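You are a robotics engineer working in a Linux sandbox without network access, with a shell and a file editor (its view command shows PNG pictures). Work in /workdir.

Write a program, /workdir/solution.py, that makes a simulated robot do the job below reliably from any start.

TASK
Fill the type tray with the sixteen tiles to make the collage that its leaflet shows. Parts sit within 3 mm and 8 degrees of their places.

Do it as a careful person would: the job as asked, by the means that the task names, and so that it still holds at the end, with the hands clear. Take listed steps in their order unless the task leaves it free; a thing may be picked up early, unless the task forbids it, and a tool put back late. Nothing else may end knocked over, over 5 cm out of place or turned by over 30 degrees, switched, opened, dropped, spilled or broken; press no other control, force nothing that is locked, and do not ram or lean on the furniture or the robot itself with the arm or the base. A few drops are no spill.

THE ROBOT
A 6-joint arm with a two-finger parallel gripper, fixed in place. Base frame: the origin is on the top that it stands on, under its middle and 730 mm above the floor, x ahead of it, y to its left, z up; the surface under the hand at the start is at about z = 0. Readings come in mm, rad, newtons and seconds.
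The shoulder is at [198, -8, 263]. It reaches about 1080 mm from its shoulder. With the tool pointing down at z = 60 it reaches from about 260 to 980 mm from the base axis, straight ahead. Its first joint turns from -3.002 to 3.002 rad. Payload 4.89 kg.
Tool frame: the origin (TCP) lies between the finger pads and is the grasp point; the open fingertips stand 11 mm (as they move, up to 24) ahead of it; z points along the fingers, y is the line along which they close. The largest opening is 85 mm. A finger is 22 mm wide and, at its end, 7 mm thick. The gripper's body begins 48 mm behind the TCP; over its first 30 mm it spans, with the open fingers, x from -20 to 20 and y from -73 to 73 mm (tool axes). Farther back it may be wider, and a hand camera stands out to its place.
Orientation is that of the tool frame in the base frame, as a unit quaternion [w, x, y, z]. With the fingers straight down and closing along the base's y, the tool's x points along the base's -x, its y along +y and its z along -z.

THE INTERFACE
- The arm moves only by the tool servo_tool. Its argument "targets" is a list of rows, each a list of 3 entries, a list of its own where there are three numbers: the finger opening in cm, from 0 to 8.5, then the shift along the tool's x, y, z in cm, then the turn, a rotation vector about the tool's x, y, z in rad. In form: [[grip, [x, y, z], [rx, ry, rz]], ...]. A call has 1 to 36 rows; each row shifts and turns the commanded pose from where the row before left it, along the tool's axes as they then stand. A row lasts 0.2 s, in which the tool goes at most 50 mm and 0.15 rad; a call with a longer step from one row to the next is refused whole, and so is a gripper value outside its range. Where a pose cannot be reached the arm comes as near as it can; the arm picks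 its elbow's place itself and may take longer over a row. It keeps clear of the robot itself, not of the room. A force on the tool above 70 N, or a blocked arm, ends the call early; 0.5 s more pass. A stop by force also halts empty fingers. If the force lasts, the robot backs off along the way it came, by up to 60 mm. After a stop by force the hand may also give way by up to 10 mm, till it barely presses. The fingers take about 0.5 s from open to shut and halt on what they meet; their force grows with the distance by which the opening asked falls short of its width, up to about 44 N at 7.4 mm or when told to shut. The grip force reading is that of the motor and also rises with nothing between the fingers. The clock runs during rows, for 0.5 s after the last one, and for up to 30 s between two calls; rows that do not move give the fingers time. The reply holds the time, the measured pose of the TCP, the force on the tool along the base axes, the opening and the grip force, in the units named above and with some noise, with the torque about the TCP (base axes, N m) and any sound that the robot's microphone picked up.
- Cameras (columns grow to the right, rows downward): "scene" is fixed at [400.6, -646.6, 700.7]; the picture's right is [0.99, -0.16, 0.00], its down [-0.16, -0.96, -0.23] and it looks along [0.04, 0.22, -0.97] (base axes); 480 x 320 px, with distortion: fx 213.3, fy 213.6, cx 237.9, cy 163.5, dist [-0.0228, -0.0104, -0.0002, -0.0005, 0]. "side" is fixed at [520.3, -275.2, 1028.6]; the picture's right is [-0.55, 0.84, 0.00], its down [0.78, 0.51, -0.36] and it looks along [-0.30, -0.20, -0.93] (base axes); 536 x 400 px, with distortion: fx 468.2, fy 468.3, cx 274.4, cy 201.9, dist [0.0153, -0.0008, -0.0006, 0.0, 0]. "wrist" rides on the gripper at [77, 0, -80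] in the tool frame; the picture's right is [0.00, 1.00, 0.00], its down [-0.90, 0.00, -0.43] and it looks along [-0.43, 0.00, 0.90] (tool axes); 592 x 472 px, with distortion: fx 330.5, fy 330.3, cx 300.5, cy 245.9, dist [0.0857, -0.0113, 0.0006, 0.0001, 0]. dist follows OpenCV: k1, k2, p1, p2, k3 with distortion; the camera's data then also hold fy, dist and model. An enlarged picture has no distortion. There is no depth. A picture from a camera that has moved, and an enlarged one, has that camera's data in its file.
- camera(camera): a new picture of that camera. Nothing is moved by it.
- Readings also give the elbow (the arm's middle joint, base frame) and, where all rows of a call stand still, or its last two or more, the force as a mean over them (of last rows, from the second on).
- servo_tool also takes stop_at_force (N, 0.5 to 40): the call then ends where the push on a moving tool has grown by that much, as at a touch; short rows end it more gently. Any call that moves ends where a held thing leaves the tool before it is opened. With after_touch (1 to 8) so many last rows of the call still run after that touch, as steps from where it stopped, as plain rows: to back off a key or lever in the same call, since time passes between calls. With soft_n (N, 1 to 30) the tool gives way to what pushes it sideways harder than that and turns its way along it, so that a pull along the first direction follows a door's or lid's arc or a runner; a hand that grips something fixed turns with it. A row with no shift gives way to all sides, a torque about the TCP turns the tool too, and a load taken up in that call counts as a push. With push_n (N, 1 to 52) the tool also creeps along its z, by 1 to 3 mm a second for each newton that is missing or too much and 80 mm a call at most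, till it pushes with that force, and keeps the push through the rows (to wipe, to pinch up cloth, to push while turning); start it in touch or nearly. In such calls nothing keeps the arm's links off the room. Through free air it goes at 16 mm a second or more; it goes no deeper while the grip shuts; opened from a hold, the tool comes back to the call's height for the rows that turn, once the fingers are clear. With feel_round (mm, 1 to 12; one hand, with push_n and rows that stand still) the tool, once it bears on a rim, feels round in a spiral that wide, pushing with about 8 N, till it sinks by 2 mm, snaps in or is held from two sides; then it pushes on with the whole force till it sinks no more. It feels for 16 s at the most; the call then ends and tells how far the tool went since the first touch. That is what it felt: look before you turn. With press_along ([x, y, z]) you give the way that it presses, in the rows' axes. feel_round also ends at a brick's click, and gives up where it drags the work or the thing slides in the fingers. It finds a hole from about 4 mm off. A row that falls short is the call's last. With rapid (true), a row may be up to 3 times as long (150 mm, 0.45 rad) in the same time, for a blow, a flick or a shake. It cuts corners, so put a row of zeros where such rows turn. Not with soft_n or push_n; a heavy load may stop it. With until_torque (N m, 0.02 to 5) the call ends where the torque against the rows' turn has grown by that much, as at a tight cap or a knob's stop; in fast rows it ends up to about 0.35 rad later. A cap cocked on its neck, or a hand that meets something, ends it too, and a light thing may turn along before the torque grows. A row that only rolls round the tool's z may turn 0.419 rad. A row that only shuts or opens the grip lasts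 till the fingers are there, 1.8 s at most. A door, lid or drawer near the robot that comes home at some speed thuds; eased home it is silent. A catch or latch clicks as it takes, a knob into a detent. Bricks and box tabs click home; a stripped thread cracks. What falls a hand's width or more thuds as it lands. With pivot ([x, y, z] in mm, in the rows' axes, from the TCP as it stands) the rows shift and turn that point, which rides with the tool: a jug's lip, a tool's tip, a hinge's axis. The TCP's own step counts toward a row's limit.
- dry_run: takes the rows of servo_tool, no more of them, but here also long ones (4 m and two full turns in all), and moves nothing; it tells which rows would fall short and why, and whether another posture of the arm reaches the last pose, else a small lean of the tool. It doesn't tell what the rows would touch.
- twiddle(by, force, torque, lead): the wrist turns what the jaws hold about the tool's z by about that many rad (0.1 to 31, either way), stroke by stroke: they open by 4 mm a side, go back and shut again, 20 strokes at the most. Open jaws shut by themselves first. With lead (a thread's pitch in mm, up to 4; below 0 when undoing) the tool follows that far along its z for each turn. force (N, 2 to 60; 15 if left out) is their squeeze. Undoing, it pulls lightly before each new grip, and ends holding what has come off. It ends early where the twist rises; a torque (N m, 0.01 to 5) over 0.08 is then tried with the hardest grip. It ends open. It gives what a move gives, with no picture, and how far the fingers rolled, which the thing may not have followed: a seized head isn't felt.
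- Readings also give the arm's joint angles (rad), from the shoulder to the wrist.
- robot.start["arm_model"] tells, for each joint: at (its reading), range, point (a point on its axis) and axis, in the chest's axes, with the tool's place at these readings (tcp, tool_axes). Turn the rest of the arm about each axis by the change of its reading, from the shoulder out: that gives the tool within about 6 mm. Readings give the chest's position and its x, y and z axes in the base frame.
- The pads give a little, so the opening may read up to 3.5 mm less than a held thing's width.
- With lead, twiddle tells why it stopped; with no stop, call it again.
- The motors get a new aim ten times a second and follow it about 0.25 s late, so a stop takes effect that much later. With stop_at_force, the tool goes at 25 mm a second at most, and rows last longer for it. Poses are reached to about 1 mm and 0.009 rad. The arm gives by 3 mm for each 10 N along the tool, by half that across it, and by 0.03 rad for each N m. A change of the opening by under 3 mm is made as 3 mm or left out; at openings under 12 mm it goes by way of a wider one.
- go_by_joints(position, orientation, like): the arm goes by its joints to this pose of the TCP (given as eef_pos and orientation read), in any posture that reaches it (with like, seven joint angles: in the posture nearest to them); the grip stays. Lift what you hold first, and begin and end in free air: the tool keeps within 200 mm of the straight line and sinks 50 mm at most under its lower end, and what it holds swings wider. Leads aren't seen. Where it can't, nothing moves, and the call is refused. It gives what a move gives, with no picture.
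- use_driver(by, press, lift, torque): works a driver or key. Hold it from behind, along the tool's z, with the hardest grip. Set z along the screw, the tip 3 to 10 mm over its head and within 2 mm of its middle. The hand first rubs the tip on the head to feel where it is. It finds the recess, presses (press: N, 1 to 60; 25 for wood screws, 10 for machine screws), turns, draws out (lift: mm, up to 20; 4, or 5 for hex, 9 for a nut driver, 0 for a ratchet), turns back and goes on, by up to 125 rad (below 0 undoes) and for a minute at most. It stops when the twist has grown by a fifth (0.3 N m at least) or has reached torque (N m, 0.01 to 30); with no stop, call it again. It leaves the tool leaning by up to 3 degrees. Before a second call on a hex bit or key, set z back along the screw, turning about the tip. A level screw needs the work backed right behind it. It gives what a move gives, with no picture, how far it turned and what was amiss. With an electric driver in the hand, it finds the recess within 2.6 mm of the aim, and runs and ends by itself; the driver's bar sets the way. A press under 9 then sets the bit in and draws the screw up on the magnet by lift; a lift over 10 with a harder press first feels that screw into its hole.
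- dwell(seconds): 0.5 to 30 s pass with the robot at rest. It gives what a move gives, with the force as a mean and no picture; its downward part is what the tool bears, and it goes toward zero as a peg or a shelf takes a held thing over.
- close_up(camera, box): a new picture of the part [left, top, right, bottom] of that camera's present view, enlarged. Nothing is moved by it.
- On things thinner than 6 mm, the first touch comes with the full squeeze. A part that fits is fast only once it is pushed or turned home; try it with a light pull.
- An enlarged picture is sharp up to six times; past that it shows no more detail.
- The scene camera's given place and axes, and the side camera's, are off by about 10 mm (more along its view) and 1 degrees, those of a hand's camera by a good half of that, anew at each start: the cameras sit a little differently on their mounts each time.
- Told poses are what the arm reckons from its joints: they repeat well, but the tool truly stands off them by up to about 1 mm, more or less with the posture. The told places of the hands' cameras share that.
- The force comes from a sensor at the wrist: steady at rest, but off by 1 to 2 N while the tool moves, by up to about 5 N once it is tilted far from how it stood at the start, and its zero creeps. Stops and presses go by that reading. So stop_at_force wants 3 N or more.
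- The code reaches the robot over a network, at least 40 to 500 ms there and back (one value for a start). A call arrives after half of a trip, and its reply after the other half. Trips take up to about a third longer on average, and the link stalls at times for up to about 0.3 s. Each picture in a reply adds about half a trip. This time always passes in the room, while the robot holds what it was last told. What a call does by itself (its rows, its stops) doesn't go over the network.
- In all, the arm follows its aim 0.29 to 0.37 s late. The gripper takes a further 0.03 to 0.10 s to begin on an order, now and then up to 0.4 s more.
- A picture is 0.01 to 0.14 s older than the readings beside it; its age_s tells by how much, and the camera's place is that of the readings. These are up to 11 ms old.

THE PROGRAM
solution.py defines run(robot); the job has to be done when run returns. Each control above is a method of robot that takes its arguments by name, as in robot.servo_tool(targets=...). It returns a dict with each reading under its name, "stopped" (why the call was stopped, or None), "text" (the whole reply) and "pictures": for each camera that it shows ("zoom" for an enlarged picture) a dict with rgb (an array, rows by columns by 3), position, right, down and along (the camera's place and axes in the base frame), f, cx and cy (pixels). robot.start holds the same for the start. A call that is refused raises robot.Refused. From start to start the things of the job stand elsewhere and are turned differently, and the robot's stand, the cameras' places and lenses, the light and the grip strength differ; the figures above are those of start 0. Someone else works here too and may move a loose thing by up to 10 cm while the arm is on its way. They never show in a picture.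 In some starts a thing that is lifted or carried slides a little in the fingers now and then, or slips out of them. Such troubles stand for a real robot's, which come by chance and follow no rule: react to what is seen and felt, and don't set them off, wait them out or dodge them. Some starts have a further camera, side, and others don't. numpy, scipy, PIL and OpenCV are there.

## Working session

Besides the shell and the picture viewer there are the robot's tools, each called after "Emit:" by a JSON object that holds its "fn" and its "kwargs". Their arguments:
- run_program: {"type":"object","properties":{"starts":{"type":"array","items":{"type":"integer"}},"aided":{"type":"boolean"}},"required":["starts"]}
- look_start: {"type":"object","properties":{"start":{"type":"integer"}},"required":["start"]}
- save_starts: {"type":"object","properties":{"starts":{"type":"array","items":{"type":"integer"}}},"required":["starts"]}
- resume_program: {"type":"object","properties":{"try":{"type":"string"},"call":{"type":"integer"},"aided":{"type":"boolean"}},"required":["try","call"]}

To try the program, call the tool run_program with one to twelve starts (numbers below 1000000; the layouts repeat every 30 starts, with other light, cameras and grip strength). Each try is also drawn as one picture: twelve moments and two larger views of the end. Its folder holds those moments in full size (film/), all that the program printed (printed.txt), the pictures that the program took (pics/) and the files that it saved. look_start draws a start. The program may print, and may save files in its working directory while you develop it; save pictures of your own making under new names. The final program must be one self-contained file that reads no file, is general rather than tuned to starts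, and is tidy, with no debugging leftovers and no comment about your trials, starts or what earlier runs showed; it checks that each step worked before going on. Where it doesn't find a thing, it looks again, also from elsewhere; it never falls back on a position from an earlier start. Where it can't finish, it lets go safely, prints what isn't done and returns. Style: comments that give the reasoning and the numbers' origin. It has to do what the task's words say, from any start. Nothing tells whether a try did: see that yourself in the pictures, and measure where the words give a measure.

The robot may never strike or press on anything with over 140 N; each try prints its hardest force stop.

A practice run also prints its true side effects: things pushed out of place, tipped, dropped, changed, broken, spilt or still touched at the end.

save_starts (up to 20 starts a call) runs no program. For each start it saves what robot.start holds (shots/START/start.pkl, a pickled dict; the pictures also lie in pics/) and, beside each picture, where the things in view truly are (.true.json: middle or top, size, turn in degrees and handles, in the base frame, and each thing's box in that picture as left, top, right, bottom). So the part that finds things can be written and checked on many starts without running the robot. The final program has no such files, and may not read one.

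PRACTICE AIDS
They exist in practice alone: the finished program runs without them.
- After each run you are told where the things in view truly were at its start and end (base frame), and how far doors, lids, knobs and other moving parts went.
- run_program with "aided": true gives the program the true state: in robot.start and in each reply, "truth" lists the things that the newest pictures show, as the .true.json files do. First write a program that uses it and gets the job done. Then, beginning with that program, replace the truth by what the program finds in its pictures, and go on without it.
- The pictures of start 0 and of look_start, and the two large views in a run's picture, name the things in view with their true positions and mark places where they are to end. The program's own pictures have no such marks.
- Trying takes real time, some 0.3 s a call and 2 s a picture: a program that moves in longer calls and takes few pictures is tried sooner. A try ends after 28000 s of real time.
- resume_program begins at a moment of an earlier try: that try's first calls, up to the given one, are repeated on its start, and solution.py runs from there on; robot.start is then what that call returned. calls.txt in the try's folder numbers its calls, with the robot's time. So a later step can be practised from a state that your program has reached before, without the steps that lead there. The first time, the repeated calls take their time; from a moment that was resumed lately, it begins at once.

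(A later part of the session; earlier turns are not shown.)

Emit:
{"fn": "run_program", "kwargs": {"starts": [13,14,15,16,17,18,19,21,22]}}

```text
start 13: the program ran to its end; ended at 683 s after 377 calls; force stops 0; side effects: none; picture: runs/014_start13/film.png
truly, at the start (base frame, mm): type tray middle [311.0, -450.0, 25.0], turned -90.0 degrees; teal cog tile middle [154.0, -545.0, 26.0], turned 77.0 degrees; cream cork tile middle [234.0, -850.0, 17.0], turned -129.0 degrees; red domino tile middle [416.0, -759.0, 25.0], turned -163.0 degrees; blue thimble tile middle [149.0, -839.0, 17.0], turned 76.0 degrees; black star tile middle [442.0, -673.0, 26.0], turned 142.0 degrees; pink knob tile middle [345.0, -691.0, 28.0], turned 139.0 degrees; yellow bobbin tile middle [343.0, -150.0, 27.0], turned -90.0 degrees; black finial tile middle [239.0, -251.0, 32.0], turned 179.0 degrees; green reel tile middle [431.0, -351.0, 30.0], turned 86.0 degrees; cream die tile middle [464.0, -213.0, 27.0], turned 1.0 degrees; teal nut tile middle [267.0, -150.0, 26.0], turned -90.0 degrees; blue domino tile middle [121.0, -305.0, 20.0], turned -66.0 degrees; red thimble tile middle [494.0, -772.0, 17.0], turned -137.0 degrees; cream cog tile middle [102.0, -634.0, 14.0], turned 160.0 degrees; yellow knob tile middle [404.0, -191.0, 28.0], turned 117.0 degrees
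truly, at the end (base frame, mm): type tray middle [311.0, -450.0, 25.0], turned -90.0 degrees; teal cog tile middle [360.0, -361.0, 40.0], turned 0.0 degrees; cream cork tile middle [360.0, -402.0, 43.0], turned 90.0 degrees; red domino tile middle [360.0, -450.0, 39.0], turned 90.0 degrees; blue thimble tile middle [361.0, -498.0, 43.0], turned -90.0 degrees; black star tile middle [360.0, -539.0, 40.0], turned -90.0 degrees; pink knob tile middle [319.0, -355.0, 42.0], turned 0.0 degrees; yellow bobbin tile middle [319.0, -400.0, 41.0], turned 90.0 degrees; black finial tile middle [318.0, -445.0, 46.0], turned 90.0 degrees; green reel tile middle [318.0, -481.0, 44.0], turned 0.0 degrees; cream die tile middle [318.0, -513.0, 41.0], turned -90.0 degrees; teal nut tile middle [318.0, -545.0, 40.0], turned 89.0 degrees; blue domino tile middle [278.0, -367.0, 39.0], turned 90.0 degrees; red thimble tile middle [278.0, -413.0, 43.0], turned 90.0 degrees; cream cog tile middle [279.0, -451.0, 40.0], turned 0.0 degrees; yellow knob tile middle [278.0, -489.0, 42.0], turned -90.0 degrees
All sixteen tiles sit in the tray.
real 633s cpu 55s robot 683s pics 101

start 14: the program ran to its end; ended at 863 s after 371 calls; force stops 0; side effects: none; picture: runs/014_start14/film.png
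truly, at the start (base frame, mm): type tray middle [266.0, -394.0, 25.0], turned -174.0 degrees; teal cog tile middle [133.0, -647.0, 23.0], turned 62.0 degrees; cream cork tile middle [124.0, -812.0, 17.0], turned -158.0 degrees; red domino tile middle [380.0, -572.0, 25.0], turned -42.0 degrees; blue thimble tile middle [252.0, -578.0, 29.0], turned 6.0 degrees; black star tile middle [471.0, -765.0, 26.0], turned -106.0 degrees; pink knob tile middle [387.0, -714.0, 28.0], turned 75.0 degrees; yellow bobbin tile middle [439.0, -147.0, 27.0], turned 177.0 degrees; black finial tile middle [216.0, -60.0, 20.0], turned 0.0 degrees; green reel tile middle [447.0, -296.0, 30.0], turned 73.0 degrees; cream die tile middle [408.0, -207.0, 27.0], turned 73.0 degrees; teal nut tile middle [279.0, -156.0, 26.0], turned 96.0 degrees; blue domino tile middle [189.0, -249.0, 25.0], turned -89.0 degrees; red thimble tile middle [364.0, -814.0, 29.0], turned 134.0 degrees; cream cog tile middle [197.0, -782.0, 26.0], turned 42.0 degrees; yellow knob tile middle [458.0, -385.0, 28.0], turned 88.0 degrees
truly, at the end (base frame, mm): type tray middle [266.0, -394.0, 25.0], turned -174.0 degrees; teal cog tile middle [359.0, -433.0, 40.0], turned 96.0 degrees; cream cork tile middle [319.0, -438.0, 43.0], turned 6.0 degrees; red domino tile middle [271.0, -443.0, 39.0], turned 6.0 degrees; blue thimble tile middle [223.0, -449.0, 43.0], turned -174.0 degrees; black star tile middle [182.0, -452.0, 40.0], turned -174.0 degrees; pink knob tile middle [361.0, -390.0, 42.0], turned -174.0 degrees; yellow bobbin tile middle [316.0, -395.0, 41.0], turned 6.0 degrees; black finial tile middle [271.0, -401.0, 46.0], turned 7.0 degrees; green reel tile middle [236.0, -405.0, 44.0], turned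 -174.0 degrees; cream die tile middle [204.0, -408.0, 41.0], turned -173.0 degrees; teal nut tile middle [172.0, -412.0, 40.0], turned -174.0 degrees; blue domino tile middle [345.0, -352.0, 39.0], turned -174.0 degrees; red thimble tile middle [299.0, -357.0, 43.0], turned -174.0 degrees; cream cog tile middle [261.0, -362.0, 40.0], turned -173.0 degrees; yellow knob tile middle [224.0, -366.0, 42.0], turned -174.0 degrees
All sixteen tiles sit in the tray.
real 784s cpu 57s robot 863s pics 97

start 15: the program ran to its end; ended at 3448 s after 12733 calls; force stops 0; side effects: none; picture: runs/014_start15/film.png
truly, at the start (base frame, mm): type tray middle [266.0, -428.0, 25.0], turned -4.0 degrees; teal cog tile middle [166.0, -829.0, 23.0], turned 66.0 degrees; cream cork tile middle [180.0, -715.0, 29.0], turned -2.0 degrees; red domino tile middle [286.0, -760.0, 25.0], turned 80.0 degrees; blue thimble tile middle [116.0, -741.0, 17.0], turned -174.0 degrees; black star tile middle [287.0, -615.0, 26.0], turned -137.0 degrees; pink knob tile middle [489.0, -780.0, 21.0], turned -80.0 degrees; yellow bobbin tile middle [280.0, -144.0, 27.0], turned 143.0 degrees; black finial tile middle [218.0, -113.0, 32.0], turned -4.0 degrees; green reel tile middle [448.0, -323.0, 30.0], turned -18.0 degrees; cream die tile middle [293.0, -265.0, 27.0], turned -85.0 degrees; teal nut tile middle [405.0, -227.0, 26.0], turned 150.0 degrees; blue domino tile middle [116.0, -275.0, 19.0], turned 3.0 degrees; red thimble tile middle [400.0, -817.0, 29.0], turned 108.0 degrees; cream cog tile middle [114.0, -633.0, 20.0], turned 51.0 degrees; yellow knob tile middle [462.0, -197.0, 28.0], turned -121.0 degrees
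truly, at the end (base frame, mm): type tray middle [266.0, -428.0, 25.0], turned -4.0 degrees; teal cog tile middle [180.0, -373.0, 40.0], turned 176.0 degrees; cream cork tile middle [221.0, -376.0, 43.0], turned 176.0 degrees; red domino tile middle [269.0, -379.0, 39.0], turned -4.0 degrees; blue thimble tile middle [317.0, -383.0, 43.0], turned 176.0 degrees; black star tile middle [357.0, -385.0, 40.0], turned -4.0 degrees; pink knob tile middle [489.0, -780.0, 21.0], turned -81.0 degrees; yellow bobbin tile middle [280.0, -144.0, 27.0], turned 143.0 degrees; black finial tile middle [218.0, -113.0, 32.0], turned -4.0 degrees; green reel tile middle [448.0, -323.0, 30.0], turned -18.0 degrees; cream die tile middle [293.0, -265.0, 27.0], turned -85.0 degrees; teal nut tile middle [405.0, -227.0, 26.0], turned 150.0 degrees; blue domino tile middle [115.0, -275.0, 19.0], turned 3.0 degrees; red thimble tile middle [400.0, -817.0, 29.0], turned 108.0 degrees; cream cog tile middle [114.0, -633.0, 20.0], turned 51.0 degrees; yellow knob tile middle [462.0, -197.0, 28.0], turned -121.0 degrees
Left for later: the tray is not to be found.
Left for later: the tray is not to be found.
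Left for later: the tray is not to be found.
Left for later: the tray is not to be found.
Left for later: the tray is not to be found.
Left for later: the tray is not to be found.
Left for later: the tray is not to be found.
Left for later: the tray is not to be found.
Left for later: the tray is not to be found.
Left for later: the tray is not to be found.
Left for later: the tray is not to be found.
Stopped: the tray is not to be found.
Not in the tray: teal nut, cream die, green reel, black finial, yellow bobbin, pink knob, pink bobbin, yellow knob, cream cog, red thimble, blue domino
real 3964s cpu 759s robot 3448s pics 39

start 16: the program ran to its end; ended at 736 s after 360 calls; force stops 0; side effects: none; picture: runs/014_start16/film.png
truly, at the start (base frame, mm): type tray middle [269.0, -482.0, 25.0], turned -4.0 degrees; teal cog tile middle [242.0, -675.0, 26.0], turned -174.0 degrees; cream cork tile middle [177.0, -781.0, 29.0], turned 1.0 degrees; red domino tile middle [328.0, -741.0, 25.0], turned 80.0 degrees; blue thimble tile middle [152.0, -623.0, 29.0], turned 71.0 degrees; black star tile middle [437.0, -694.0, 26.0], turned -96.0 degrees; pink knob tile middle [299.0, -646.0, 28.0], turned 110.0 degrees; yellow bobbin tile middle [328.0, -181.0, 27.0], turned -130.0 degrees; black finial tile middle [259.0, -235.0, 32.0], turned -8.0 degrees; green reel tile middle [296.0, -287.0, 30.0], turned -59.0 degrees; cream die tile middle [422.0, -358.0, 27.0], turned 172.0 degrees; teal nut tile middle [453.0, -144.0, 26.0], turned 169.0 degrees; blue domino tile middle [183.0, -306.0, 25.0], turned 69.0 degrees; red thimble tile middle [491.0, -767.0, 17.0], turned -166.0 degrees; cream cog tile middle [107.0, -711.0, 14.0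], turned 134.0 degrees; yellow knob tile middle [413.0, -210.0, 28.0], turned 91.0 degrees
truly, at the end (base frame, mm): type tray middle [270.0, -482.0, 25.0], turned -4.0 degrees; teal cog tile middle [185.0, -426.0, 40.0], turned 176.0 degrees; cream cork tile middle [226.0, -430.0, 43.0], turned -4.0 degrees; red domino tile middle [273.0, -434.0, 39.0], turned -5.0 degrees; blue thimble tile middle [321.0, -437.0, 43.0], turned -4.0 degrees; black star tile middle [362.0, -440.0, 40.0], turned -5.0 degrees; pink knob tile middle [175.0, -468.0, 42.0], turned -4.0 degrees; yellow bobbin tile middle [221.0, -472.0, 41.0], turned 176.0 degrees; black finial tile middle [265.0, -474.0, 46.0], turned -94.0 degrees; green reel tile middle [301.0, -478.0, 44.0], turned -94.0 degrees; cream die tile middle [332.0, -480.0, 41.0], turned 175.0 degrees; teal nut tile middle [365.0, -483.0, 40.0], turned 176.0 degrees; blue domino tile middle [184.0, -509.0, 39.0], turned -4.0 degrees; red thimble tile middle [231.0, -513.0, 43.0], turned 176.0 degrees; cream cog tile middle [268.0, -516.0, 40.0], turned 86.0 degrees; yellow knob tile middle [305.0, -518.0, 42.0], turned -5.0 degrees
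All sixteen tiles sit in the tray.
real 669s cpu 47s robot 736s pics 97

start 17: the program ran to its end; ended at 747 s after 358 calls; force stops 0; side effects: none; picture: runs/014_start17/film.png
truly, at the start (base frame, mm): type tray middle [313.0, -486.0, 25.0], turned -178.0 degrees; teal cog tile middle [224.0, -742.0, 26.0], turned 165.0 degrees; cream cork tile middle [152.0, -801.0, 29.0], turned -168.0 degrees; red domino tile middle [489.0, -797.0, 19.0], turned -86.0 degrees; blue thimble tile middle [127.0, -517.0, 25.0], turned -128.0 degrees; black star tile middle [433.0, -717.0, 26.0], turned -123.0 degrees; pink knob tile middle [344.0, -760.0, 28.0], turned 1.0 degrees; yellow bobbin tile middle [452.0, -329.0, 27.0], turned -31.0 degrees; black finial tile middle [221.0, -162.0, 32.0], turned 102.0 degrees; green reel tile middle [274.0, -206.0, 30.0], turned 142.0 degrees; cream die tile middle [444.0, -275.0, 27.0], turned 88.0 degrees; teal nut tile middle [327.0, -194.0, 26.0], turned -2.0 degrees; blue domino tile middle [152.0, -304.0, 25.0], turned -119.0 degrees; red thimble tile middle [453.0, -622.0, 29.0], turned 43.0 degrees; cream cog tile middle [271.0, -621.0, 26.0], turned 22.0 degrees; yellow knob tile middle [386.0, -171.0, 28.0], turned -29.0 degrees
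truly, at the end (base frame, mm): type tray middle [313.0, -487.0, 25.0], turned -178.0 degrees; teal cog tile middle [403.0, -533.0, 40.0], turned -88.0 degrees; cream cork tile middle [363.0, -535.0, 43.0], turned 2.0 degrees; red domino tile middle [314.0, -536.0, 39.0], turned -178.0 degrees; blue thimble tile middle [267.0, -537.0, 43.0], turned 3.0 degrees; black star tile middle [225.0, -539.0, 40.0], turned -178.0 degrees; pink knob tile middle [408.0, -491.0, 42.0], turned -178.0 degrees; yellow bobbin tile middle [363.0, -492.0, 41.0], turned 2.0 degrees; black finial tile middle [318.0, -494.0, 46.0], turned 92.0 degrees; green reel tile middle [282.0, -495.0, 44.0], turned -88.0 degrees; cream die tile middle [251.0, -496.0, 41.0], turned -178.0 degrees; teal nut tile middle [218.0, -497.0, 40.0], turned -178.0 degrees; blue domino tile middle [395.0, -451.0, 39.0], turned 2.0 degrees; red thimble tile middle [349.0, -453.0, 43.0], turned -177.0 degrees; cream cog tile middle [311.0, -454.0, 40.0], turned -178.0 degrees; yellow knob tile middle [273.0, -455.0, 42.0], turned 2.0 degrees
All sixteen tiles sit in the tray.
real 699s cpu 53s robot 747s pics 97

start 18: the program ran to its end; ended at 644 s after 356 calls; force stops 0; side effects: none; picture: runs/014_start18/film.png
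truly, at the start (base frame, mm): type tray middle [311.0, -450.0, 25.0], turned -90.0 degrees; teal cog tile middle [101.0, -769.0, 14.0], turned 79.0 degrees; cream cork tile middle [272.0, -664.0, 29.0], turned 117.0 degrees; red domino tile middle [343.0, -750.0, 25.0], turned -90.0 degrees; blue thimble tile middle [250.0, -810.0, 29.0], turned 76.0 degrees; black star tile middle [431.0, -690.0, 26.0], turned 143.0 degrees; pink knob tile middle [368.0, -687.0, 28.0], turned -103.0 degrees; yellow bobbin tile middle [416.0, -149.0, 27.0], turned -100.0 degrees; black finial tile middle [239.0, -281.0, 32.0], turned 97.0 degrees; green reel tile middle [459.0, -378.0, 30.0], turned -12.0 degrees; cream die tile middle [415.0, -293.0, 27.0], turned -123.0 degrees; teal nut tile middle [267.0, -195.0, 26.0], turned -100.0 degrees; blue domino tile middle [92.0, -291.0, 13.0], turned 29.0 degrees; red thimble tile middle [500.0, -749.0, 17.0], turned -100.0 degrees; cream cog tile middle [108.0, -421.0, 14.0], turned 110.0 degrees; yellow knob tile middle [492.0, -155.0, 22.0], turned 108.0 degrees
truly, at the end (base frame, mm): type tray middle [311.0, -450.0, 25.0], turned -90.0 degrees; teal cog tile middle [360.0, -361.0, 40.0], turned -180.0 degrees; cream cork tile middle [361.0, -402.0, 43.0], turned -91.0 degrees; red domino tile middle [360.0, -450.0, 39.0], turned 90.0 degrees; blue thimble tile middle [360.0, -498.0, 43.0], turned -90.0 degrees; black star tile middle [360.0, -539.0, 40.0], turned -90.0 degrees; pink knob tile middle [318.0, -355.0, 42.0], turned 90.0 degrees; yellow bobbin tile middle [318.0, -400.0, 41.0], turned 90.0 degrees; black finial tile middle [318.0, -445.0, 46.0], turned 0.0 degrees; green reel tile middle [318.0, -481.0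, 44.0], turned -180.0 degrees; cream die tile middle [319.0, -513.0, 41.0], turned 90.0 degrees; teal nut tile middle [318.0, -545.0, 40.0], turned 90.0 degrees; blue domino tile middle [278.0, -367.0, 39.0], turned -90.0 degrees; red thimble tile middle [278.0, -413.0, 43.0], turned 90.0 degrees; cream cog tile middle [278.0, -451.0, 40.0], turned 0.0 degrees; yellow knob tile middle [279.0, -489.0, 42.0], turned 90.0 degrees
All sixteen tiles sit in the tray.
real 634s cpu 47s robot 644s pics 100

start 19: the program ran to its end; ended at 665 s after 325 calls; force stops 0; side effects: none; picture: runs/014_start19/film.png
truly, at the start (base frame, mm): type tray middle [311.0, -450.0, 25.0], turned -90.0 degrees; teal cog tile middle [122.0, -524.0, 21.0], turned -133.0 degrees; cream cork tile middle [189.0, -836.0, 24.0], turned -145.0 degrees; red domino tile middle [379.0, -819.0, 25.0], turned -108.0 degrees; blue thimble tile middle [244.0, -690.0, 29.0], turned 42.0 degrees; black star tile middle [330.0, -746.0, 26.0], turned -17.0 degrees; pink knob tile middle [420.0, -748.0, 28.0], turned 32.0 degrees; yellow bobbin tile middle [440.0, -236.0, 27.0], turned 49.0 degrees; black finial tile middle [219.0, -122.0, 32.0], turned -175.0 degrees; green reel tile middle [296.0, -249.0, 30.0], turned 93.0 degrees; cream die tile middle [446.0, -298.0, 27.0], turned 125.0 degrees; teal nut tile middle [282.0, -197.0, 26.0], turned -144.0 degrees; blue domino tile middle [131.0, -303.0, 23.0], turned -135.0 degrees; red thimble tile middle [491.0, -808.0, 23.0], turned 129.0 degrees; cream cog tile middle [104.0, -764.0, 14.0], turned -66.0 degrees; yellow knob tile middle [389.0, -144.0, 28.0], turned -79.0 degrees
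truly, at the end (base frame, mm): type tray middle [311.0, -450.0, 25.0], turned -90.0 degrees; teal cog tile middle [361.0, -361.0, 40.0], turned 90.0 degrees; cream cork tile middle [360.0, -402.0, 43.0], turned -90.0 degrees; red domino tile middle [360.0, -450.0, 39.0], turned 90.0 degrees; blue thimble tile middle [360.0, -498.0, 43.0], turned -90.0 degrees; black star tile middle [361.0, -539.0, 40.0], turned -90.0 degrees; pink knob tile middle [318.0, -355.0, 42.0], turned -90.0 degrees; yellow bobbin tile middle [319.0, -400.0, 41.0], turned -90.0 degrees; black finial tile middle [318.0, -445.0, 46.0], turned -90.0 degrees; green reel tile middle [319.0, -481.0, 44.0], turned 0.0 degrees; cream die tile middle [318.0, -513.0, 41.0], turned 90.0 degrees; teal nut tile middle [318.0, -545.0, 40.0], turned 90.0 degrees; blue domino tile middle [278.0, -367.0, 39.0], turned 90.0 degrees; red thimble tile middle [278.0, -413.0, 43.0], turned 90.0 degrees; cream cog tile middle [278.0, -451.0, 40.0], turned 90.0 degrees; yellow knob tile middle [278.0, -489.0, 42.0], turned 89.0 degrees
All sixteen tiles sit in the tray.
real 617s cpu 50s robot 665s pics 91

start 21: the program ran to its end; ended at 706 s after 373 calls; force stops 0; side effects: none; picture: runs/014_start21/film.png
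truly, at the start (base frame, mm): type tray middle [311.0, -450.0, 25.0], turned -90.0 degrees; teal cog tile middle [257.0, -813.0, 26.0], turned 21.0 degrees; cream cork tile middle [124.0, -736.0, 24.0], turned -132.0 degrees; red domino tile middle [346.0, -784.0, 25.0], turned 133.0 degrees; blue thimble tile middle [120.0, -554.0, 23.0], turned -75.0 degrees; black star tile middle [444.0, -763.0, 26.0], turned 139.0 degrees; pink knob tile middle [380.0, -664.0, 28.0], turned -123.0 degrees; yellow bobbin tile middle [346.0, -212.0, 27.0], turned 89.0 degrees; black finial tile middle [218.0, -140.0, 32.0], turned 77.0 degrees; green reel tile middle [285.0, -231.0, 30.0], turned -53.0 degrees; cream die tile middle [283.0, -289.0, 27.0], turned -69.0 degrees; teal nut tile middle [336.0, -133.0, 26.0], turned 112.0 degrees; blue domino tile middle [112.0, -325.0, 13.0], turned 92.0 degrees; red thimble tile middle [291.0, -710.0, 29.0], turned 70.0 degrees; cream cog tile middle [164.0, -818.0, 26.0], turned -158.0 degrees; yellow knob tile middle [432.0, -293.0, 28.0], turned 103.0 degrees
truly, at the end (base frame, mm): type tray middle [311.0, -450.0, 25.0], turned -90.0 degrees; teal cog tile middle [360.0, -361.0, 40.0], turned -90.0 degrees; cream cork tile middle [360.0, -402.0, 43.0], turned -90.0 degrees; red domino tile middle [360.0, -450.0, 39.0], turned -90.0 degrees; blue thimble tile middle [360.0, -498.0, 43.0], turned 90.0 degrees; black star tile middle [360.0, -539.0, 40.0], turned -90.0 degrees; pink knob tile middle [319.0, -355.0, 42.0], turned 90.0 degrees; yellow bobbin tile middle [318.0, -400.0, 41.0], turned -90.0 degrees; black finial tile middle [318.0, -445.0, 46.0], turned 180.0 degrees; green reel tile middle [318.0, -481.0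, 44.0], turned -180.0 degrees; cream die tile middle [319.0, -513.0, 41.0], turned -90.0 degrees; teal nut tile middle [318.0, -545.0, 40.0], turned -90.0 degrees; blue domino tile middle [279.0, -367.0, 39.0], turned 90.0 degrees; red thimble tile middle [278.0, -413.0, 43.0], turned -90.0 degrees; cream cog tile middle [278.0, -451.0, 40.0], turned 0.0 degrees; yellow knob tile middle [278.0, -489.0, 42.0], turned -91.0 degrees
All sixteen tiles sit in the tray.
real 655s cpu 56s robot 706s pics 103

start 22: the program ran to its end; ended at 888 s after 451 calls; force stops 0; side effects: none; picture: runs/014_start22/film.png
truly, at the start (base frame, mm): type tray middle [363.0, -468.0, 25.0], turned -82.0 degrees; teal cog tile middle [115.0, -692.0, 14.0], turned 91.0 degrees; cream cork tile middle [165.0, -816.0, 29.0], turned -63.0 degrees; red domino tile middle [338.0, -785.0, 25.0], turned -171.0 degrees; blue thimble tile middle [99.0, -491.0, 17.0], turned 150.0 degrees; black star tile middle [486.0, -751.0, 21.0], turned -41.0 degrees; pink knob tile middle [344.0, -703.0, 28.0], turned 122.0 degrees; yellow bobbin tile middle [364.0, -168.0, 27.0], turned -89.0 degrees; black finial tile middle [194.0, -157.0, 32.0], turned -90.0 degrees; green reel tile middle [270.0, -257.0, 30.0], turned -90.0 degrees; cream die tile middle [423.0, -215.0, 27.0], turned -77.0 degrees; teal nut tile middle [282.0, -180.0, 26.0], turned 131.0 degrees; blue domino tile middle [164.0, -314.0, 25.0], turned 179.0 degrees; red thimble tile middle [319.0, -644.0, 29.0], turned -116.0 degrees; cream cog tile middle [146.0, -589.0, 26.0], turned 159.0 degrees; yellow knob tile middle [485.0, -150.0, 24.0], turned -129.0 degrees
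truly, at the end (base frame, mm): type tray middle [364.0, -471.0, 25.0], turned -82.0 degrees; teal cog tile middle [401.0, -377.0, 40.0], turned -83.0 degrees; cream cork tile middle [407.0, -418.0, 43.0], turned 98.0 degrees; red domino tile middle [413.0, -465.0, 39.0], turned 97.0 degrees; blue thimble tile middle [419.0, -512.0, 43.0], turned 98.0 degrees; black star tile middle [425.0, -553.0, 40.0], turned -83.0 degrees; pink knob tile middle [359.0, -376.0, 42.0], turned 7.0 degrees; yellow bobbin tile middle [364.0, -421.0, 41.0], turned 97.0 degrees; black finial tile middle [371.0, -465.0, 46.0], turned 7.0 degrees; green reel tile middle [375.0, -502.0, 44.0], turned -172.0 degrees; cream die tile middle [379.0, -533.0, 41.0], turned 98.0 degrees; teal nut tile middle [383.0, -565.0, 40.0], turned -82.0 degrees; blue domino tile middle [321.0, -393.0, 39.0], turned 97.0 degrees; red thimble tile middle [326.0, -439.0, 43.0], turned 98.0 degrees; cream cog tile middle [331.0, -477.0, 40.0], turned -83.0 degrees; yellow knob tile middle [336.0, -514.0, 42.0], turned 97.0 degrees
All sixteen tiles sit in the tray.
real 853s cpu 61s robot 887s pics 117
```

```bash
cd /workdir; python summ.py 14 | cut -c1-900; grep -n -A32 "== teal nut" runs/014_start15/log.txt | head -50 | cut -c1-170; grep -B8 "== teal nut" runs/014_start15/log.txt | head -9 | cut -c1-170
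```

```text
## 014_start13 no 6 firm 1 | first 0.45(blue thimble) | sight 0.66(blue domino)#86 | load 0.58(teal nut)#45 | sits 0.33(red thimble)#95 | tray 0.72#28 | doubts 4
    stopped: stopped in row 4: the held thing left the tool; the commanded pose is now the measured o ; 113 find_tile black star [441.6 -673.4 12.0 y141.5 t0.0] ; 308 cream die slid #49 True [-0.  0. -4.  0.  0.  0.] ; stopped: stopped in row 13: the held thing left the tool; the commanded pose is now the measured ; 531 find_tile cream cog [146.9 -587.0 12.0 y31.6 t0.0] ; stopped: stopped in row 14: the held thing left the tool; the commanded pose is now the measured ; 624 find_tile blue domino [177.8 -315.4 12.0 y150.2 t0.0]
## 014_start14 no 2 firm 6 | first 0.46(red domino) | sight 0.58(red thimble)#85 | load 0.34(cream die)#47 | sits 0.24(red domino)#94 | tray 0.61#19 | doubts 2
    stopped: stopped in row 6: the held thing left the tool; the commanded pose is now the measured o ; 292 find_tile teal cog [134.3 -645.4 9.7 y64.3 t18.9] ; 440 green reel slid #51 True [-0. -0. -1. -1.  7. -1.] ; 660 yellow knob slid #73 True [-0. -0. -2. -1.  7. -1.] ; cream cog 717 lower_in False first 1.6 [-0.82  0.47  6.2 ] [ 0.14 -0.16  0.13] F [0.3 0.2 1.2] ; 732 set_down cream cog [225.8 -592.9 15.6 y-179.9 t0.1] ; #94 red domino lead -0.07 q0.24(s0.47
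## 014_start15 no 12858 firm 3 | first 0.67(cream die) | sight 0.72(blue thimble)#22 | load 0.48(teal cog)#38 | sits 0.53(blue thimble)#25 | tray 0.55#23 | doubts 0
    teal cog 241 lower_in False first 0.0 [ 0.22 -0.36  9.78] [-0.07 -0.3  -0.22] F [-1.   0.8  0.9] ; 255 teal nut None ; 255 teal nut None ; look NO [405.75-226.7722.8] ; look NO [405.75-226.7722.8] ; look NO [405.75-226.7722.8] ; 255 verify teal nut False ; look NO [405.75-226.7722.8] ; look NO [405.75-226.7722.8] ; look NO [228.-104.0212.] ; look NO [183.15-334.0212.] ; look NO [181.5-564.0112.] ; look NO [179.86-794.0112.] ; look NO [414.85-795.6912.] ; look NO [416.5-565.6912.] ; look NO [418.14-335.712.] ; look NO [419.79-105.712.] ; look NO [266.49-419.3336.31] ; look NO [266.49-419.3336.31] ; look NO [266.49-419.3336.31] ; look NO [266.49-419.3336.31] ; !! find_tile: Stuck the tray is not to be found ; 255 cream die None ; 255 cream die None ; look NO [293.3-264.723.72] ; look NO [293.3-264.723.72] ; look NO [293.3-264.723.72] ; 255 verify cream die False ; look NO [293.3-264.72
## 014_start16 no 0 firm 7 | first 0.66(teal nut) | sight 0.68(cream cog)#83 | load 0.57(yellow knob)#81 | sits 0.37(black finial)#97 | tray 0.63#19 | doubts 1
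    teal nut 290 lower_in False first 1.2 [-0.51  0.23  8.71] [-0.16 -0.1  -0.01] F [-0.1  0.8  1.3] ; teal nut 302 lower_in False first 1.3 [-0.33  0.18  8.46] [ 0.06  0.16 -0.  ] F [0.6 0.8 1.3] ; !! take: Upset the grip did not take ; 406 verify black finial False ; 415 find_tile black finial [235.8 -329.7 12.0 y82.6 t0.0] ; stopped: stopped in row 8: the held thing left the tool; the commanded pose is now the measured o ; 507 find_tile pink knob [242.8 -621.8 12.0 y83.3 t0.0] ; 671 red thimble slid #89 True [-0. -0. -3. -0. -0.  2.]
## 014_start17 no 8 firm 3 | first 0.51(black star) | sight 0.64(blue thimble)#26 | load 0.43(cream cog)#77 | sits 0.33(black star)#90 | tray 0.67#28 | doubts 1
    106 take False ; !! take: Upset the tile is not where it was ; 148 verify blue thimble False ; 164 find_tile blue thimble [83.7 -438.7 0.0 y35.9 t0.0] ; 659 red thimble slid #81 True [-1.  1. -1.  3.  6.  1.]
## 014_start18 no 0 firm 11 | first 0.61(cream die) | sight 0.66(blue domino)#80 | load 0.53(yellow knob)#70 | sits 0.31(red thimble)#92 | tray 0.71#23 | doubts 3
    blue thimble 141 lower_in False first 0.1 [-0.28  0.33  9.04] [ 0.09  0.07 -0.22] F [-0.6  1.1  0.5] ; 540 red thimble slid #78 True [ 0.  0. -5.  0. -0. -2.] ; blue domino 581 lower_in False first 6.9 [-0.24  0.12  3.03] [-0.26 -0.19  0.05] F [0.1 1.9 8.3] ; 585 blue domino slid #84 True [-0. -2. -3. -6. -1. -1.] ; blue domino 592 lower_in False first 0.9 [-0.3   0.15  8.23] [ 0.78 -0.2  -0.11] F [-0.6  1.8 -0.8] ; blue domino 602 lower_in False first 1.7 [ 0.12 -0.38  7.28] [-0.02 -0.28  0.1 ] F [-0.4  1.2 -0.6] ; #92 red thimble lead 0.00 q0.31(s0.36
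## 014_start19 no 0 firm 4 | first 0.55(yellow knob) | sight 0.68(pink bobbin)#62 | load 0.60(teal cog)#36 | sits 0.35(black finial)#53 | tray 0.65#23 | doubts 3
    369 black finial slid #52 True [ 0. -1. -5. -2.  0. -2.] ; 526 take False ; #85 blue domino lead -0.02 q0.40(s0.46
## 014_start21 no 9 firm 2 | first 0.47(green reel) | sight 0.42(cream cork)#30 | load 0.62(teal cog)#40 | sits 0.34(black star)#98 | tray 0.66#69 | doubts 2
    148 blue thimble slid #24 True [-0.  0. -3.  0. -1.  2.] ; 178 red domino slid #28 True [-0.  0. -5.  0.  1.  0.] ; !! take: Upset the tile is not where it was ; 250 teal cog slid #38 True [-1.  0.  1.  0. -1. -6.] ; 501 yellow knob slid #74 True [-0.  0.  2.  0. -0. -8.] ; stopped: stopped in row 5: the held thing left the tool; the commanded pose is now the measured o ; 539 find_tile cream cog [163.8 -819.8 12.0 y15.1 t0.0] ; !! take: Upset the grip did not take ; 640 verify blue domino False ; 649 find_tile blue domino [78.5 -274.4 0.0 y90.5 t0.0]
## 014_start22 no 0 firm 15 | first 0.46(teal cog) | sight 0.36(cream cork)#41 | load 0.55(black finial)#71 | sits 0.30(black star)#112 | tray 0.61#22 | doubts 3
    blue thimble 158 lower_in False first 0.5 [-0.86 -0.09  8.23] [0.04 0.17 0.06] F [0.2 1.5 1.1] ; 171 set_down blue thimble [191.4 -456.7 14.1 y-90.1 t0.1] ; blue thimble 198 lower_in False first 0.4 [-0.63 -0.55  8.36] [-0.09  0.15  0.13] F [-0.1 -0.2 -0.1] ; 212 set_down blue thimble [191.6 -457.6 14.0 y-90.0 t0.1] ; !! take: Upset the grip did not take ; cream cork 330 lower_in False first -0.8 [ 0.04  0.41 10.45] [-0.01  0.01 -0.02] F [0.1 0.4 0.5] ; teal cog 373 lower_in False first 0.6 [-2.62 -0.07  3.78] [-0.06  0.22  0.18] F [1.4 1.9 1.3] ; 387 set_down teal cog [191.2 -441.9 15.9 y-90.0 t0.2] ; yellow bobbin 578 lower_in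 False first -0.3 [ 0.41 -0.12  8.74] [ 0.12  0.2  -0.15] F [ 0.3 -0.6 -0.1] ; pink knob 623 lower_in False first 0.3 [0.48 0.93 9.5 ] [0.04 0.23 0.04] F [ 0.1 -0.2  0.7] ; pink bobbin 670 lower_in False first -0.2 [-0.1   0.27  9.66] [-0.07 -0.21 -0.18] F [ 0
88:== teal nut [405.8 -226.8 12.0 y149.8 t0.0]
89-255 reaches NO [405.8 -226.8 127.8 y59.8 t0.0] [-0.91  0.13  2.37  2.5   1.57  1.19]
90-255 reaches NO [405.8 -226.8 127.8 y59.8 t0.0] [-0.91  0.13  2.37  2.5   1.57  1.19]
91-255 reaches NO [405.8 -226.8 127.8 y-120.2 t0.0] [-0.91  0.13  2.37  2.5   1.57 -1.95]
92-255 reaches NO [405.8 -226.8 127.8 y-120.2 t0.0] [-0.91  0.13  2.37  2.5   1.57 -1.95]
93-255 reaches NO [405.8 -226.8 127.8 y-120.2 t0.0] [-0.91  0.13  2.37  2.5   1.57 -1.95]
94-255 reaches NO [405.8 -226.8 127.8 y-120.2 t0.0] [-0.91  0.13  2.37  2.5   1.57 -1.95]
95-255 reaches NO [405.8 -226.8 127.8 y59.8 t0.0] [-0.91  0.13  2.37  2.5   1.57  1.19]
96-255 reaches NO [405.8 -226.8 127.8 y59.8 t0.0] [-0.91  0.13  2.37  2.5   1.57  1.19]
97-255 reaches NO [404.4 -229.1 129.3 y-120.2 t10.0] [-1.01  0.13  2.35  2.39  1.42 -2.06]
98-255 reaches NO [404.4 -229.1 129.3 y-120.2 t10.0] [-1.01  0.13  2.35  2.39  1.42 -2.06]
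99-255 reaches NO [404.4 -229.1 129.3 y59.8 t10.0] [-1.01  0.13  2.35  2.39  1.42  1.08]
100-255 reaches NO [404.4 -229.1 129.3 y59.8 t10.0] [-1.01  0.13  2.35  2.39  1.42  1.08]
101-255 reaches NO [407.1 -224.4 129.3 y59.8 t10.0] [-0.8   0.15  2.37  2.57  1.74  1.29]
102-255 reaches NO [407.1 -224.4 129.3 y59.8 t10.0] [-0.8   0.15  2.37  2.57  1.74  1.29]
103-255 reaches NO [407.1 -224.4 129.3 y-120.2 t10.0] [-0.8   0.15  2.37  2.57  1.74 -1.85]
104-255 reaches NO [407.1 -224.4 129.3 y-120.2 t10.0] [-0.8   0.15  2.37  2.57  1.74 -1.85]
105-255 reaches NO [404.4 -229.1 129.3 y-120.2 t10.0] [-1.01  0.13  2.35  2.39  1.42 -2.06]
106-255 reaches NO [404.4 -229.1 129.3 y-120.2 t10.0] [-1.01  0.13  2.35  2.39  1.42 -2.06]
107-255 reaches NO [404.4 -229.1 129.3 y59.8 t10.0] [-1.01  0.13  2.35  2.39  1.42  1.08]
108-255 reaches NO [404.4 -229.1 129.3 y59.8 t10.0] [-1.01  0.13  2.35  2.39  1.42  1.08]
109-255 reaches NO [407.1 -224.4 129.3 y59.8 t10.0] [-0.8   0.15  2.37  2.57  1.74  1.29]
110-255 reaches NO [407.1 -224.4 129.3 y59.8 t10.0] [-0.8   0.15  2.37  2.57  1.74  1.29]
111-255 reaches NO [407.1 -224.4 129.3 y-120.2 t10.0] [-0.8   0.15  2.37  2.57  1.74 -1.85]
112-255 reaches NO [407.1 -224.4 129.3 y-120.2 t10.0] [-0.8   0.15  2.37  2.57  1.74 -1.85]
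113-255 reaches NO [405.8 -226.8 127.8 y119.8 t0.0] [-0.91  0.13  2.37  2.5   1.57  0.14]
114-255 reaches NO [405.8 -226.8 127.8 y119.8 t0.0] [-0.91  0.13  2.37  2.5   1.57  0.14]
115-255 reaches NO [405.8 -226.8 127.8 y119.8 t0.0] [-0.91  0.13  2.37  2.5   1.57  0.14]
116-255 reaches NO [405.8 -226.8 127.8 y119.8 t0.0] [-0.91  0.13  2.37  2.5   1.57  0.14]
117-255 reaches NO [405.8 -226.8 127.8 y-0.2 t0.0] [-0.91  0.13  2.37  2.5   1.57  2.23]
118-255 reaches NO [405.8 -226.8 127.8 y-0.2 t0.0] [-0.91  0.13  2.37  2.5   1.57  2.23]
119-255 reaches NO [405.8 -226.8 127.8 y179.8 t0.0] [-0.91  0.13  2.37  2.5   1.57 -0.91]
120-255 reaches NO [405.8 -226.8 127.8 y179.8 t0.0] [-0.91  0.13  2.37  2.5   1.57 -0.91]
235 track_tray #35 True [266.7 -419.6 36.3 y-3.9 t0.1] sup 0.86
235 measure_load #36 True q0.53(s0.88 b0.88 t0.29 x0.00) best 0.54 d [ 0.34 -0.34  0.2 ] [-0.32 -0.27 -0.01]
241 lower_in False first 0.0 [ 0.22 -0.36  9.78] [-0.07 -0.3  -0.22] F [-1.   0.8  0.9]
246 track_tray #37 True [266.5 -419.3 36.3 y-3.8 t0.2] sup 0.87
246 measure_load #38 True q0.48(s0.81 b0.87 t0.29 x0.00) best 0.56 d [ 0.12 -0.    0.04] [ 0.09 -0.36  0.11]
252 lower_in True first 10.0 [ 0.18 -0.1  -0.04] [-0.11  0.09  0.36] F [-0.8  0.6  0.7]
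255 seating #39 teal cog True lead 0.28 q0.65(s0.88 b0.90 t0.43 x0.00) [-0.27  0.09 -0.  ] [ 
255 fit_in teal cog seated=True
== teal nut [405.8 -226.8 12.0 y149.8 t0.0]
```

```bash
cd /workdir; ls; wc -l src/*; cat src/30_arm.py
```

```text
__pycache__
build.sh
cal0.py
cal0_0.5.pkl
cal0_0.pkl
chk.py
col0.py
devlib.py
ed.py
fing0.py
geo0.py
overview.py
pics
poses0.pkl
runs
rv.py
sheet.py
shots
solution.py
src
src_dev.py
start0
summ.py
t_bias.py
t_board.py
t_cache.py
t_col.py
t_dbg.py
t_fail.py
t_false.py
t_first.py
t_held.py
t_leaf.py
t_leaf2.py
t_load.py
t_look.py
t_pick.py
t_res.py
t_seek.py
t_sit2.py
t_sits.py
t_survey.py
v
vis0.py
x_dry.py
x_first.py
  307 src/10_models.py
  435 src/20_vision.py
  266 src/25_room.py
  236 src/30_arm.py
  318 src/40_job.py
  378 src/50_job.py
 1940 total
# ----------------------------------------------------------------------- the arm

DOWN = np.diag([-1.0, 1.0, -1.0])  # the tool pointing down
JOINTS = [0, 1, 3, 4, 5, 6]  # of the seven that are told, the third never turns
ROW_SHIFT, ROW_TURN, ROWS = 36, 0.125, 36  # a row may go 50 mm and 0.15 rad; 36 to a call


def between(start, end, step):
    """Poses from one pose to another on a straight line, `step` apart at most."""
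    distance, angle = gap(start, end)
    count = int(max(distance / step, angle / ROW_TURN)) + 1
    vector = turn_vector(inv(start) @ end)
    return [pose_of(start[:3, 3] + share * (end - start)[:3, 3], start[:3, :3] @ turn(share * vector))
            for share in np.arange(1, count + 1) / count]


class Arm:
    """The robot's readings, its kinematics and its moves."""

    def __init__(self, robot):
        self.robot = robot
        model, chest = robot.start["arm_model"], np.array(robot.start["chest position"])
        self.rest, self.limits = np.array(model["at"])[JOINTS], np.array(model["range"])[JOINTS]
        self.limits[0, 0] = -2.0  # where dry_run has the elbow meet the mast on the foot plate
        self.points = np.array(model["point"])[JOINTS] + chest
        self.axes = unit(np.array(model["axis"])[JOINTS])
        self.tool = pose_of(model["tcp"] + chest,
                            Rotation.from_matrix(np.transpose(model["tool_axes"])).as_matrix())
        self.asked = WIDE_OPEN
        self.read(robot.start)
        self.aim = self.pose  # the pose that the motors were last told

    def read(self, reply):
        """Take the readings of a reply; tell whether the call ran to its end."""
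        w, x, y, z = reply["orientation"]
        self.pose = pose_of(reply["eef_pos"], Rotation.from_quat([x, y, z, w]).as_matrix())
        self.joints = np.array(reply["joint angles"])[JOINTS]
        self.opening = reply["opening"]
        return not reply["stopped"]

    def forward(self, joints):
        """The tool's pose, and each joint's point and axis."""
        chain, points, axes = np.eye(4), [], []
        for point, axis, angle in zip(self.points, self.axes, joints - self.rest):
            points.append(apply(chain, point))
            axes.append(chain[:3, :3] @ axis)
            spin = turn(axis * angle)
            chain = chain @ pose_of(point - spin @ point, spin)
        return chain @ self.tool, np.array(points), np.array(axes)

    def margin(self, joints):
        """Above 1 where the joints keep well off their limits, as the model is rough, and off
        a stretched elbow or wrist, where small moves take large turns."""
        spare = np.minimum(joints - self.limits[:, 0], self.limits[:, 1] - joints)
        return min(spare.min() / 0.08, joints[2] / 0.33, np.sin(joints[4]) / 0.25)

    def solve(self, pose, before=None):
        """The joint angles for a pose, elbow up, or None. On the way, from the angles `before`,
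        half the margin will do, and so will any step that leads out of a tighter spot."""
        if before is None:
            x, y = (pose[:3, 3] - 242 * pose[:3, 2] - self.points[0])[:2]  # the wrist
            joints = np.array([np.arctan2(y, x) - 0.3, 0.5, 1.7, 2.2, 1.57, 0])
            reached, _, axes = self.forward(joints)
            joints[5] = turn_vector(pose @ inv(reached)) @ axes[5]
        else:
            joints = before.copy()
        for _ in range(25):
            reached, points, axes = self.forward(joints)
            miss = np.append((pose - reached)[:3, 3] / 300, turn_vector(pose @ inv(reached)))
            if np.abs(miss).max() < 3e-4:
                if before is None:
                    joints[5] = (joints[5] + np.pi) % (2 * np.pi) - np.pi
                needed = 1 if before is None else min(0.5, self.margin(before) - 0.2)
                return joints if self.margin(joints) > needed else None
            slopes = np.vstack([np.cross(axes, reached[:3, 3] - points).T / 300, axes.T])
            step = np.linalg.solve(slopes.T @ slopes + 1e-4 * np.eye(6), slopes.T @ miss)
            joints += step / max(1, np.abs(step).max() / 0.5)
        return None

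    def wrist_balls(self, joints):
        """Balls round the forearm's end and the three wrist joints."""
        tool, points, _ = self.forward(joints)
        return balls([(points[2] + 2 * points[3]) / 3, points[3], points[4], apply(tool, -242 * Z)], 66)

    def sweep(self, start, end):
        """Poses between two (pose, joints) pairs: the TCP goes straight, and the tool turns
        as the joints would turn it, which is never through the end of the wrist's roll."""
        (a, from_joints), (b, to_joints) = start, end

        def at(share):
            axes = self.forward(from_joints + share * (to_joints - from_joints))[0][:3, :3]
            return pose_of(a[:3, 3] + share * (b - a)[:3, 3], axes)

        probes = [at(share) for share in np.linspace(0, 1, 7)]
        angle = 6 * max(gap(*pair)[1] for pair in zip(probes, probes[1:]))
        count = int(max(gap(a, b)[0] / ROW_SHIFT, angle / ROW_TURN)) + 1
        return [at(k / count) for k in range(1, count)] + [b]

    def rows(self, poses):
        steps = [inv(a) @ b for a, b in zip([self.aim, *poses], poses)]
        return [[self.asked / 10, (step[:3, 3] / 10).tolist(), turn_vector(step).tolist()]
                for step in steps]

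    def reaches(self, poses):
        """Ask the robot, which knows its own body, whether it can go through these poses."""
        picks = np.unique(np.linspace(0, len(poses) - 1, ROWS).round().astype(int))
        try:
            reply = self.robot.dry_run(targets=self.rows([poses[k] for k in picks]))
        except self.robot.Refused:
            return False
        return "would fall short" not in reply["text"]

    def follow(self, poses, **options):
        """Go through these poses and let the arm settle; tell whether nothing stopped it."""
        rows = self.rows([*poses, poses[-1]])
        done = all(self.read(self.robot.servo_tool(targets=rows[k:k + ROWS], **options))
                   for k in range(0, len(rows), ROWS))
        aim = poses[-1] if done else min(
            [self.aim, *poses], key=lambda pose: np.dot(gap(pose, self.pose), (1, 200)))
        # Rows add up, so the aim is reckoned along. The joints stick, which scatters the
        # tool about its aim by half a millimetre; chasing that would only widen the scatter.
        error = np.append((inv(aim) @ self.pose)[:3, 3], turn_vector(inv(aim) @ self.pose))
        scatter = np.repeat((0.6, 0.007), 3)
        self.aim = aim @ nudge(error - 0.8 * np.clip(error, -scatter, scatter))
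        return done

    def lines(self, *legs, **options):
        """Go straight to one pose after another; each leg is a pose and the mm of a row."""
        poses = [self.aim]
        for goal, step in legs:
            poses += between(poses[-1], goal, step)
        return self.follow(poses[1:], **options)

    def grip(self, opening):
        self.asked = opening
        self.follow([self.aim] * 2)


# ------------------------------------------------------------------------ grasps

PAD_DEPTH = 8  # the pads' middle lies this far behind the fingertips
STAND_OFF = 55  # from this far back the camera sees a whole tile past the fingers


class Grasp:
    """A way to hold a tile: the pads' middle and the tool's axes in the tile's frame,
    the width between the pads, and a cost that tells how second-rate it is."""

    def __init__(self, spot, axes, width, cost):
        self.pose = pose_of(spot, axes) @ pose_of(Z * (PAD_DEPTH - tip_reach(width)))
        self.width, self.cost = width, cost


def side_grasp(tile, angle, pitch, cost, on_base=False, shallow=False):
    """The jaws close along `angle` from the tile's x, on its ornament or on its base, and
    `pitch` leans the tool about that line; above 0 it raises the camera. On the base
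    they take the middle or, `shallow`, the end that is towards the hand."""
    lowest = 2 if on_base else tile.tip_height
    axes = turn(Z * (angle - 90) * DEG) @ DOWN
    spans = np.vstack([points for points, _ in tile.parts if points[:, 2].max() > lowest + 1]) @ axes
    low, high = spans.min(axis=0), spans.max(axis=0)
    # A leaning finger's lower corner, 11 mm from its middle, is kept at that height.
    cos, sin = polar(1, pitch * DEG)
    height = lowest + 11 * abs(sin) + PAD_DEPTH * max(cos, 0)
    spot = axes @ (shallow * np.sign(sin) * (low[0] + 2), (low[1] + high[1]) / 2, -height)
    return Grasp(spot, axes @ turn(Y * pitch * DEG), high[1] - low[1], cost)


def both_ways(angles):
    return [angle + flip for angle in angles for flip in (0, 180)]


def seating_grasps(tile):
    """Grasps by the ornament, with which a tile can go into its pocket. The camera sees a
    held tile best with the tool upright; and as the rows fill from the back and from the
    right, it sees the most pockets from the left."""
    sides = {90: 0, 270: 0.7, 180: 1, 0: 1.5}
    return [side_grasp(tile, angle, pitch, (pitch / 15) ** 2 + sides.get(angle, 2.2))
            for angle in both_ways(tile.jaw_angles) for pitch in range(-40, 41, 10)]


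def relay_grasps(tile):
    """Grasps to set a tile down elsewhere. The nearer the tool is to the tile's own upright,
    the more upright it can be set down; the base gives the pads the best hold."""
    found = [side_grasp(tile, angle, pitch, abs(pitch) / 10 + shallow, True, shallow)
             for angle in both_ways((0, 90)) for pitch in range(-170, 181, 10) for shallow in (0, 1)]
    found += [side_grasp(tile, angle, pitch, abs(pitch) / 10 + 1.5)
              for angle in both_ways(tile.jaw_angles) for pitch in range(-90, 91, 10)]
    return found + face_grasps(tile)


def face_grasps(tile):
    """Grasps for a tile that lies on its side with an end against something: one pad on its
    underside, the other on its ornament's top or beside it on the base's rim. They only get
    it into the open, so they cost the most."""
    half = tile.size / 2
    body = grid(np.linspace(-half[0], half[0], 31), np.linspace(-half[1], half[1], 31),
                np.arange(TILE_THICKNESS, tile.height + 1))
    body = body[np.min([Solid(points).distance(body) for points, _ in tile.parts], axis=0) < 0.4]
    found = []
    for angle, end in itertools.product(range(0, 360, 10), (-1, 1)):
        axes = turn(Z * angle * DEG) @ turn(X * end * 90 * DEG)
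        x, _, z = (body @ axes).T
        for aside, short in itertools.product(range(-36, 37, 3), range(1, 14, 3)):
            # The pad has to cover 3 mm of the highest thing that comes within 1.5 mm of it.
            depth = np.minimum(11 - np.abs(x - aside), PAD_DEPTH - short - z)
            covered, width = (body[depth > least, 2].max(initial=0) for least in (3, -1.5))
            if covered > max(width - 2, 0):
                spot = Z * width / 2 + axes @ (aside, 0, -short)
                found.append(Grasp(spot, axes, width, 20 + (abs(aside) + short) / 8))
    return found


def backed(tool, by):
    """A tool pose drawn back along the fingers."""
    return tool @ pose_of(-Z * by)


def lean(tool):
    """How far the tool is from pointing down."""
    return np.pi - tilt(tool)


def cheapest_first(options, extra_cost):
    """Yield options in the order of their whole cost. Each comes with a first cost;
    extra_cost(option) is slow, so it is only asked when needed. It may be infinite."""
    queue = [(cost, k, False, option) for k, (cost, option) in enumerate(options)]
    heapq.heapify(queue)
    while queue:
        cost, k, whole, option = heapq.heappop(queue)
        if whole:
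            yield option
        elif (extra := extra_cost(option)) < np.inf:
            heapq.heappush(queue, (cost + extra, k, True, option))
```

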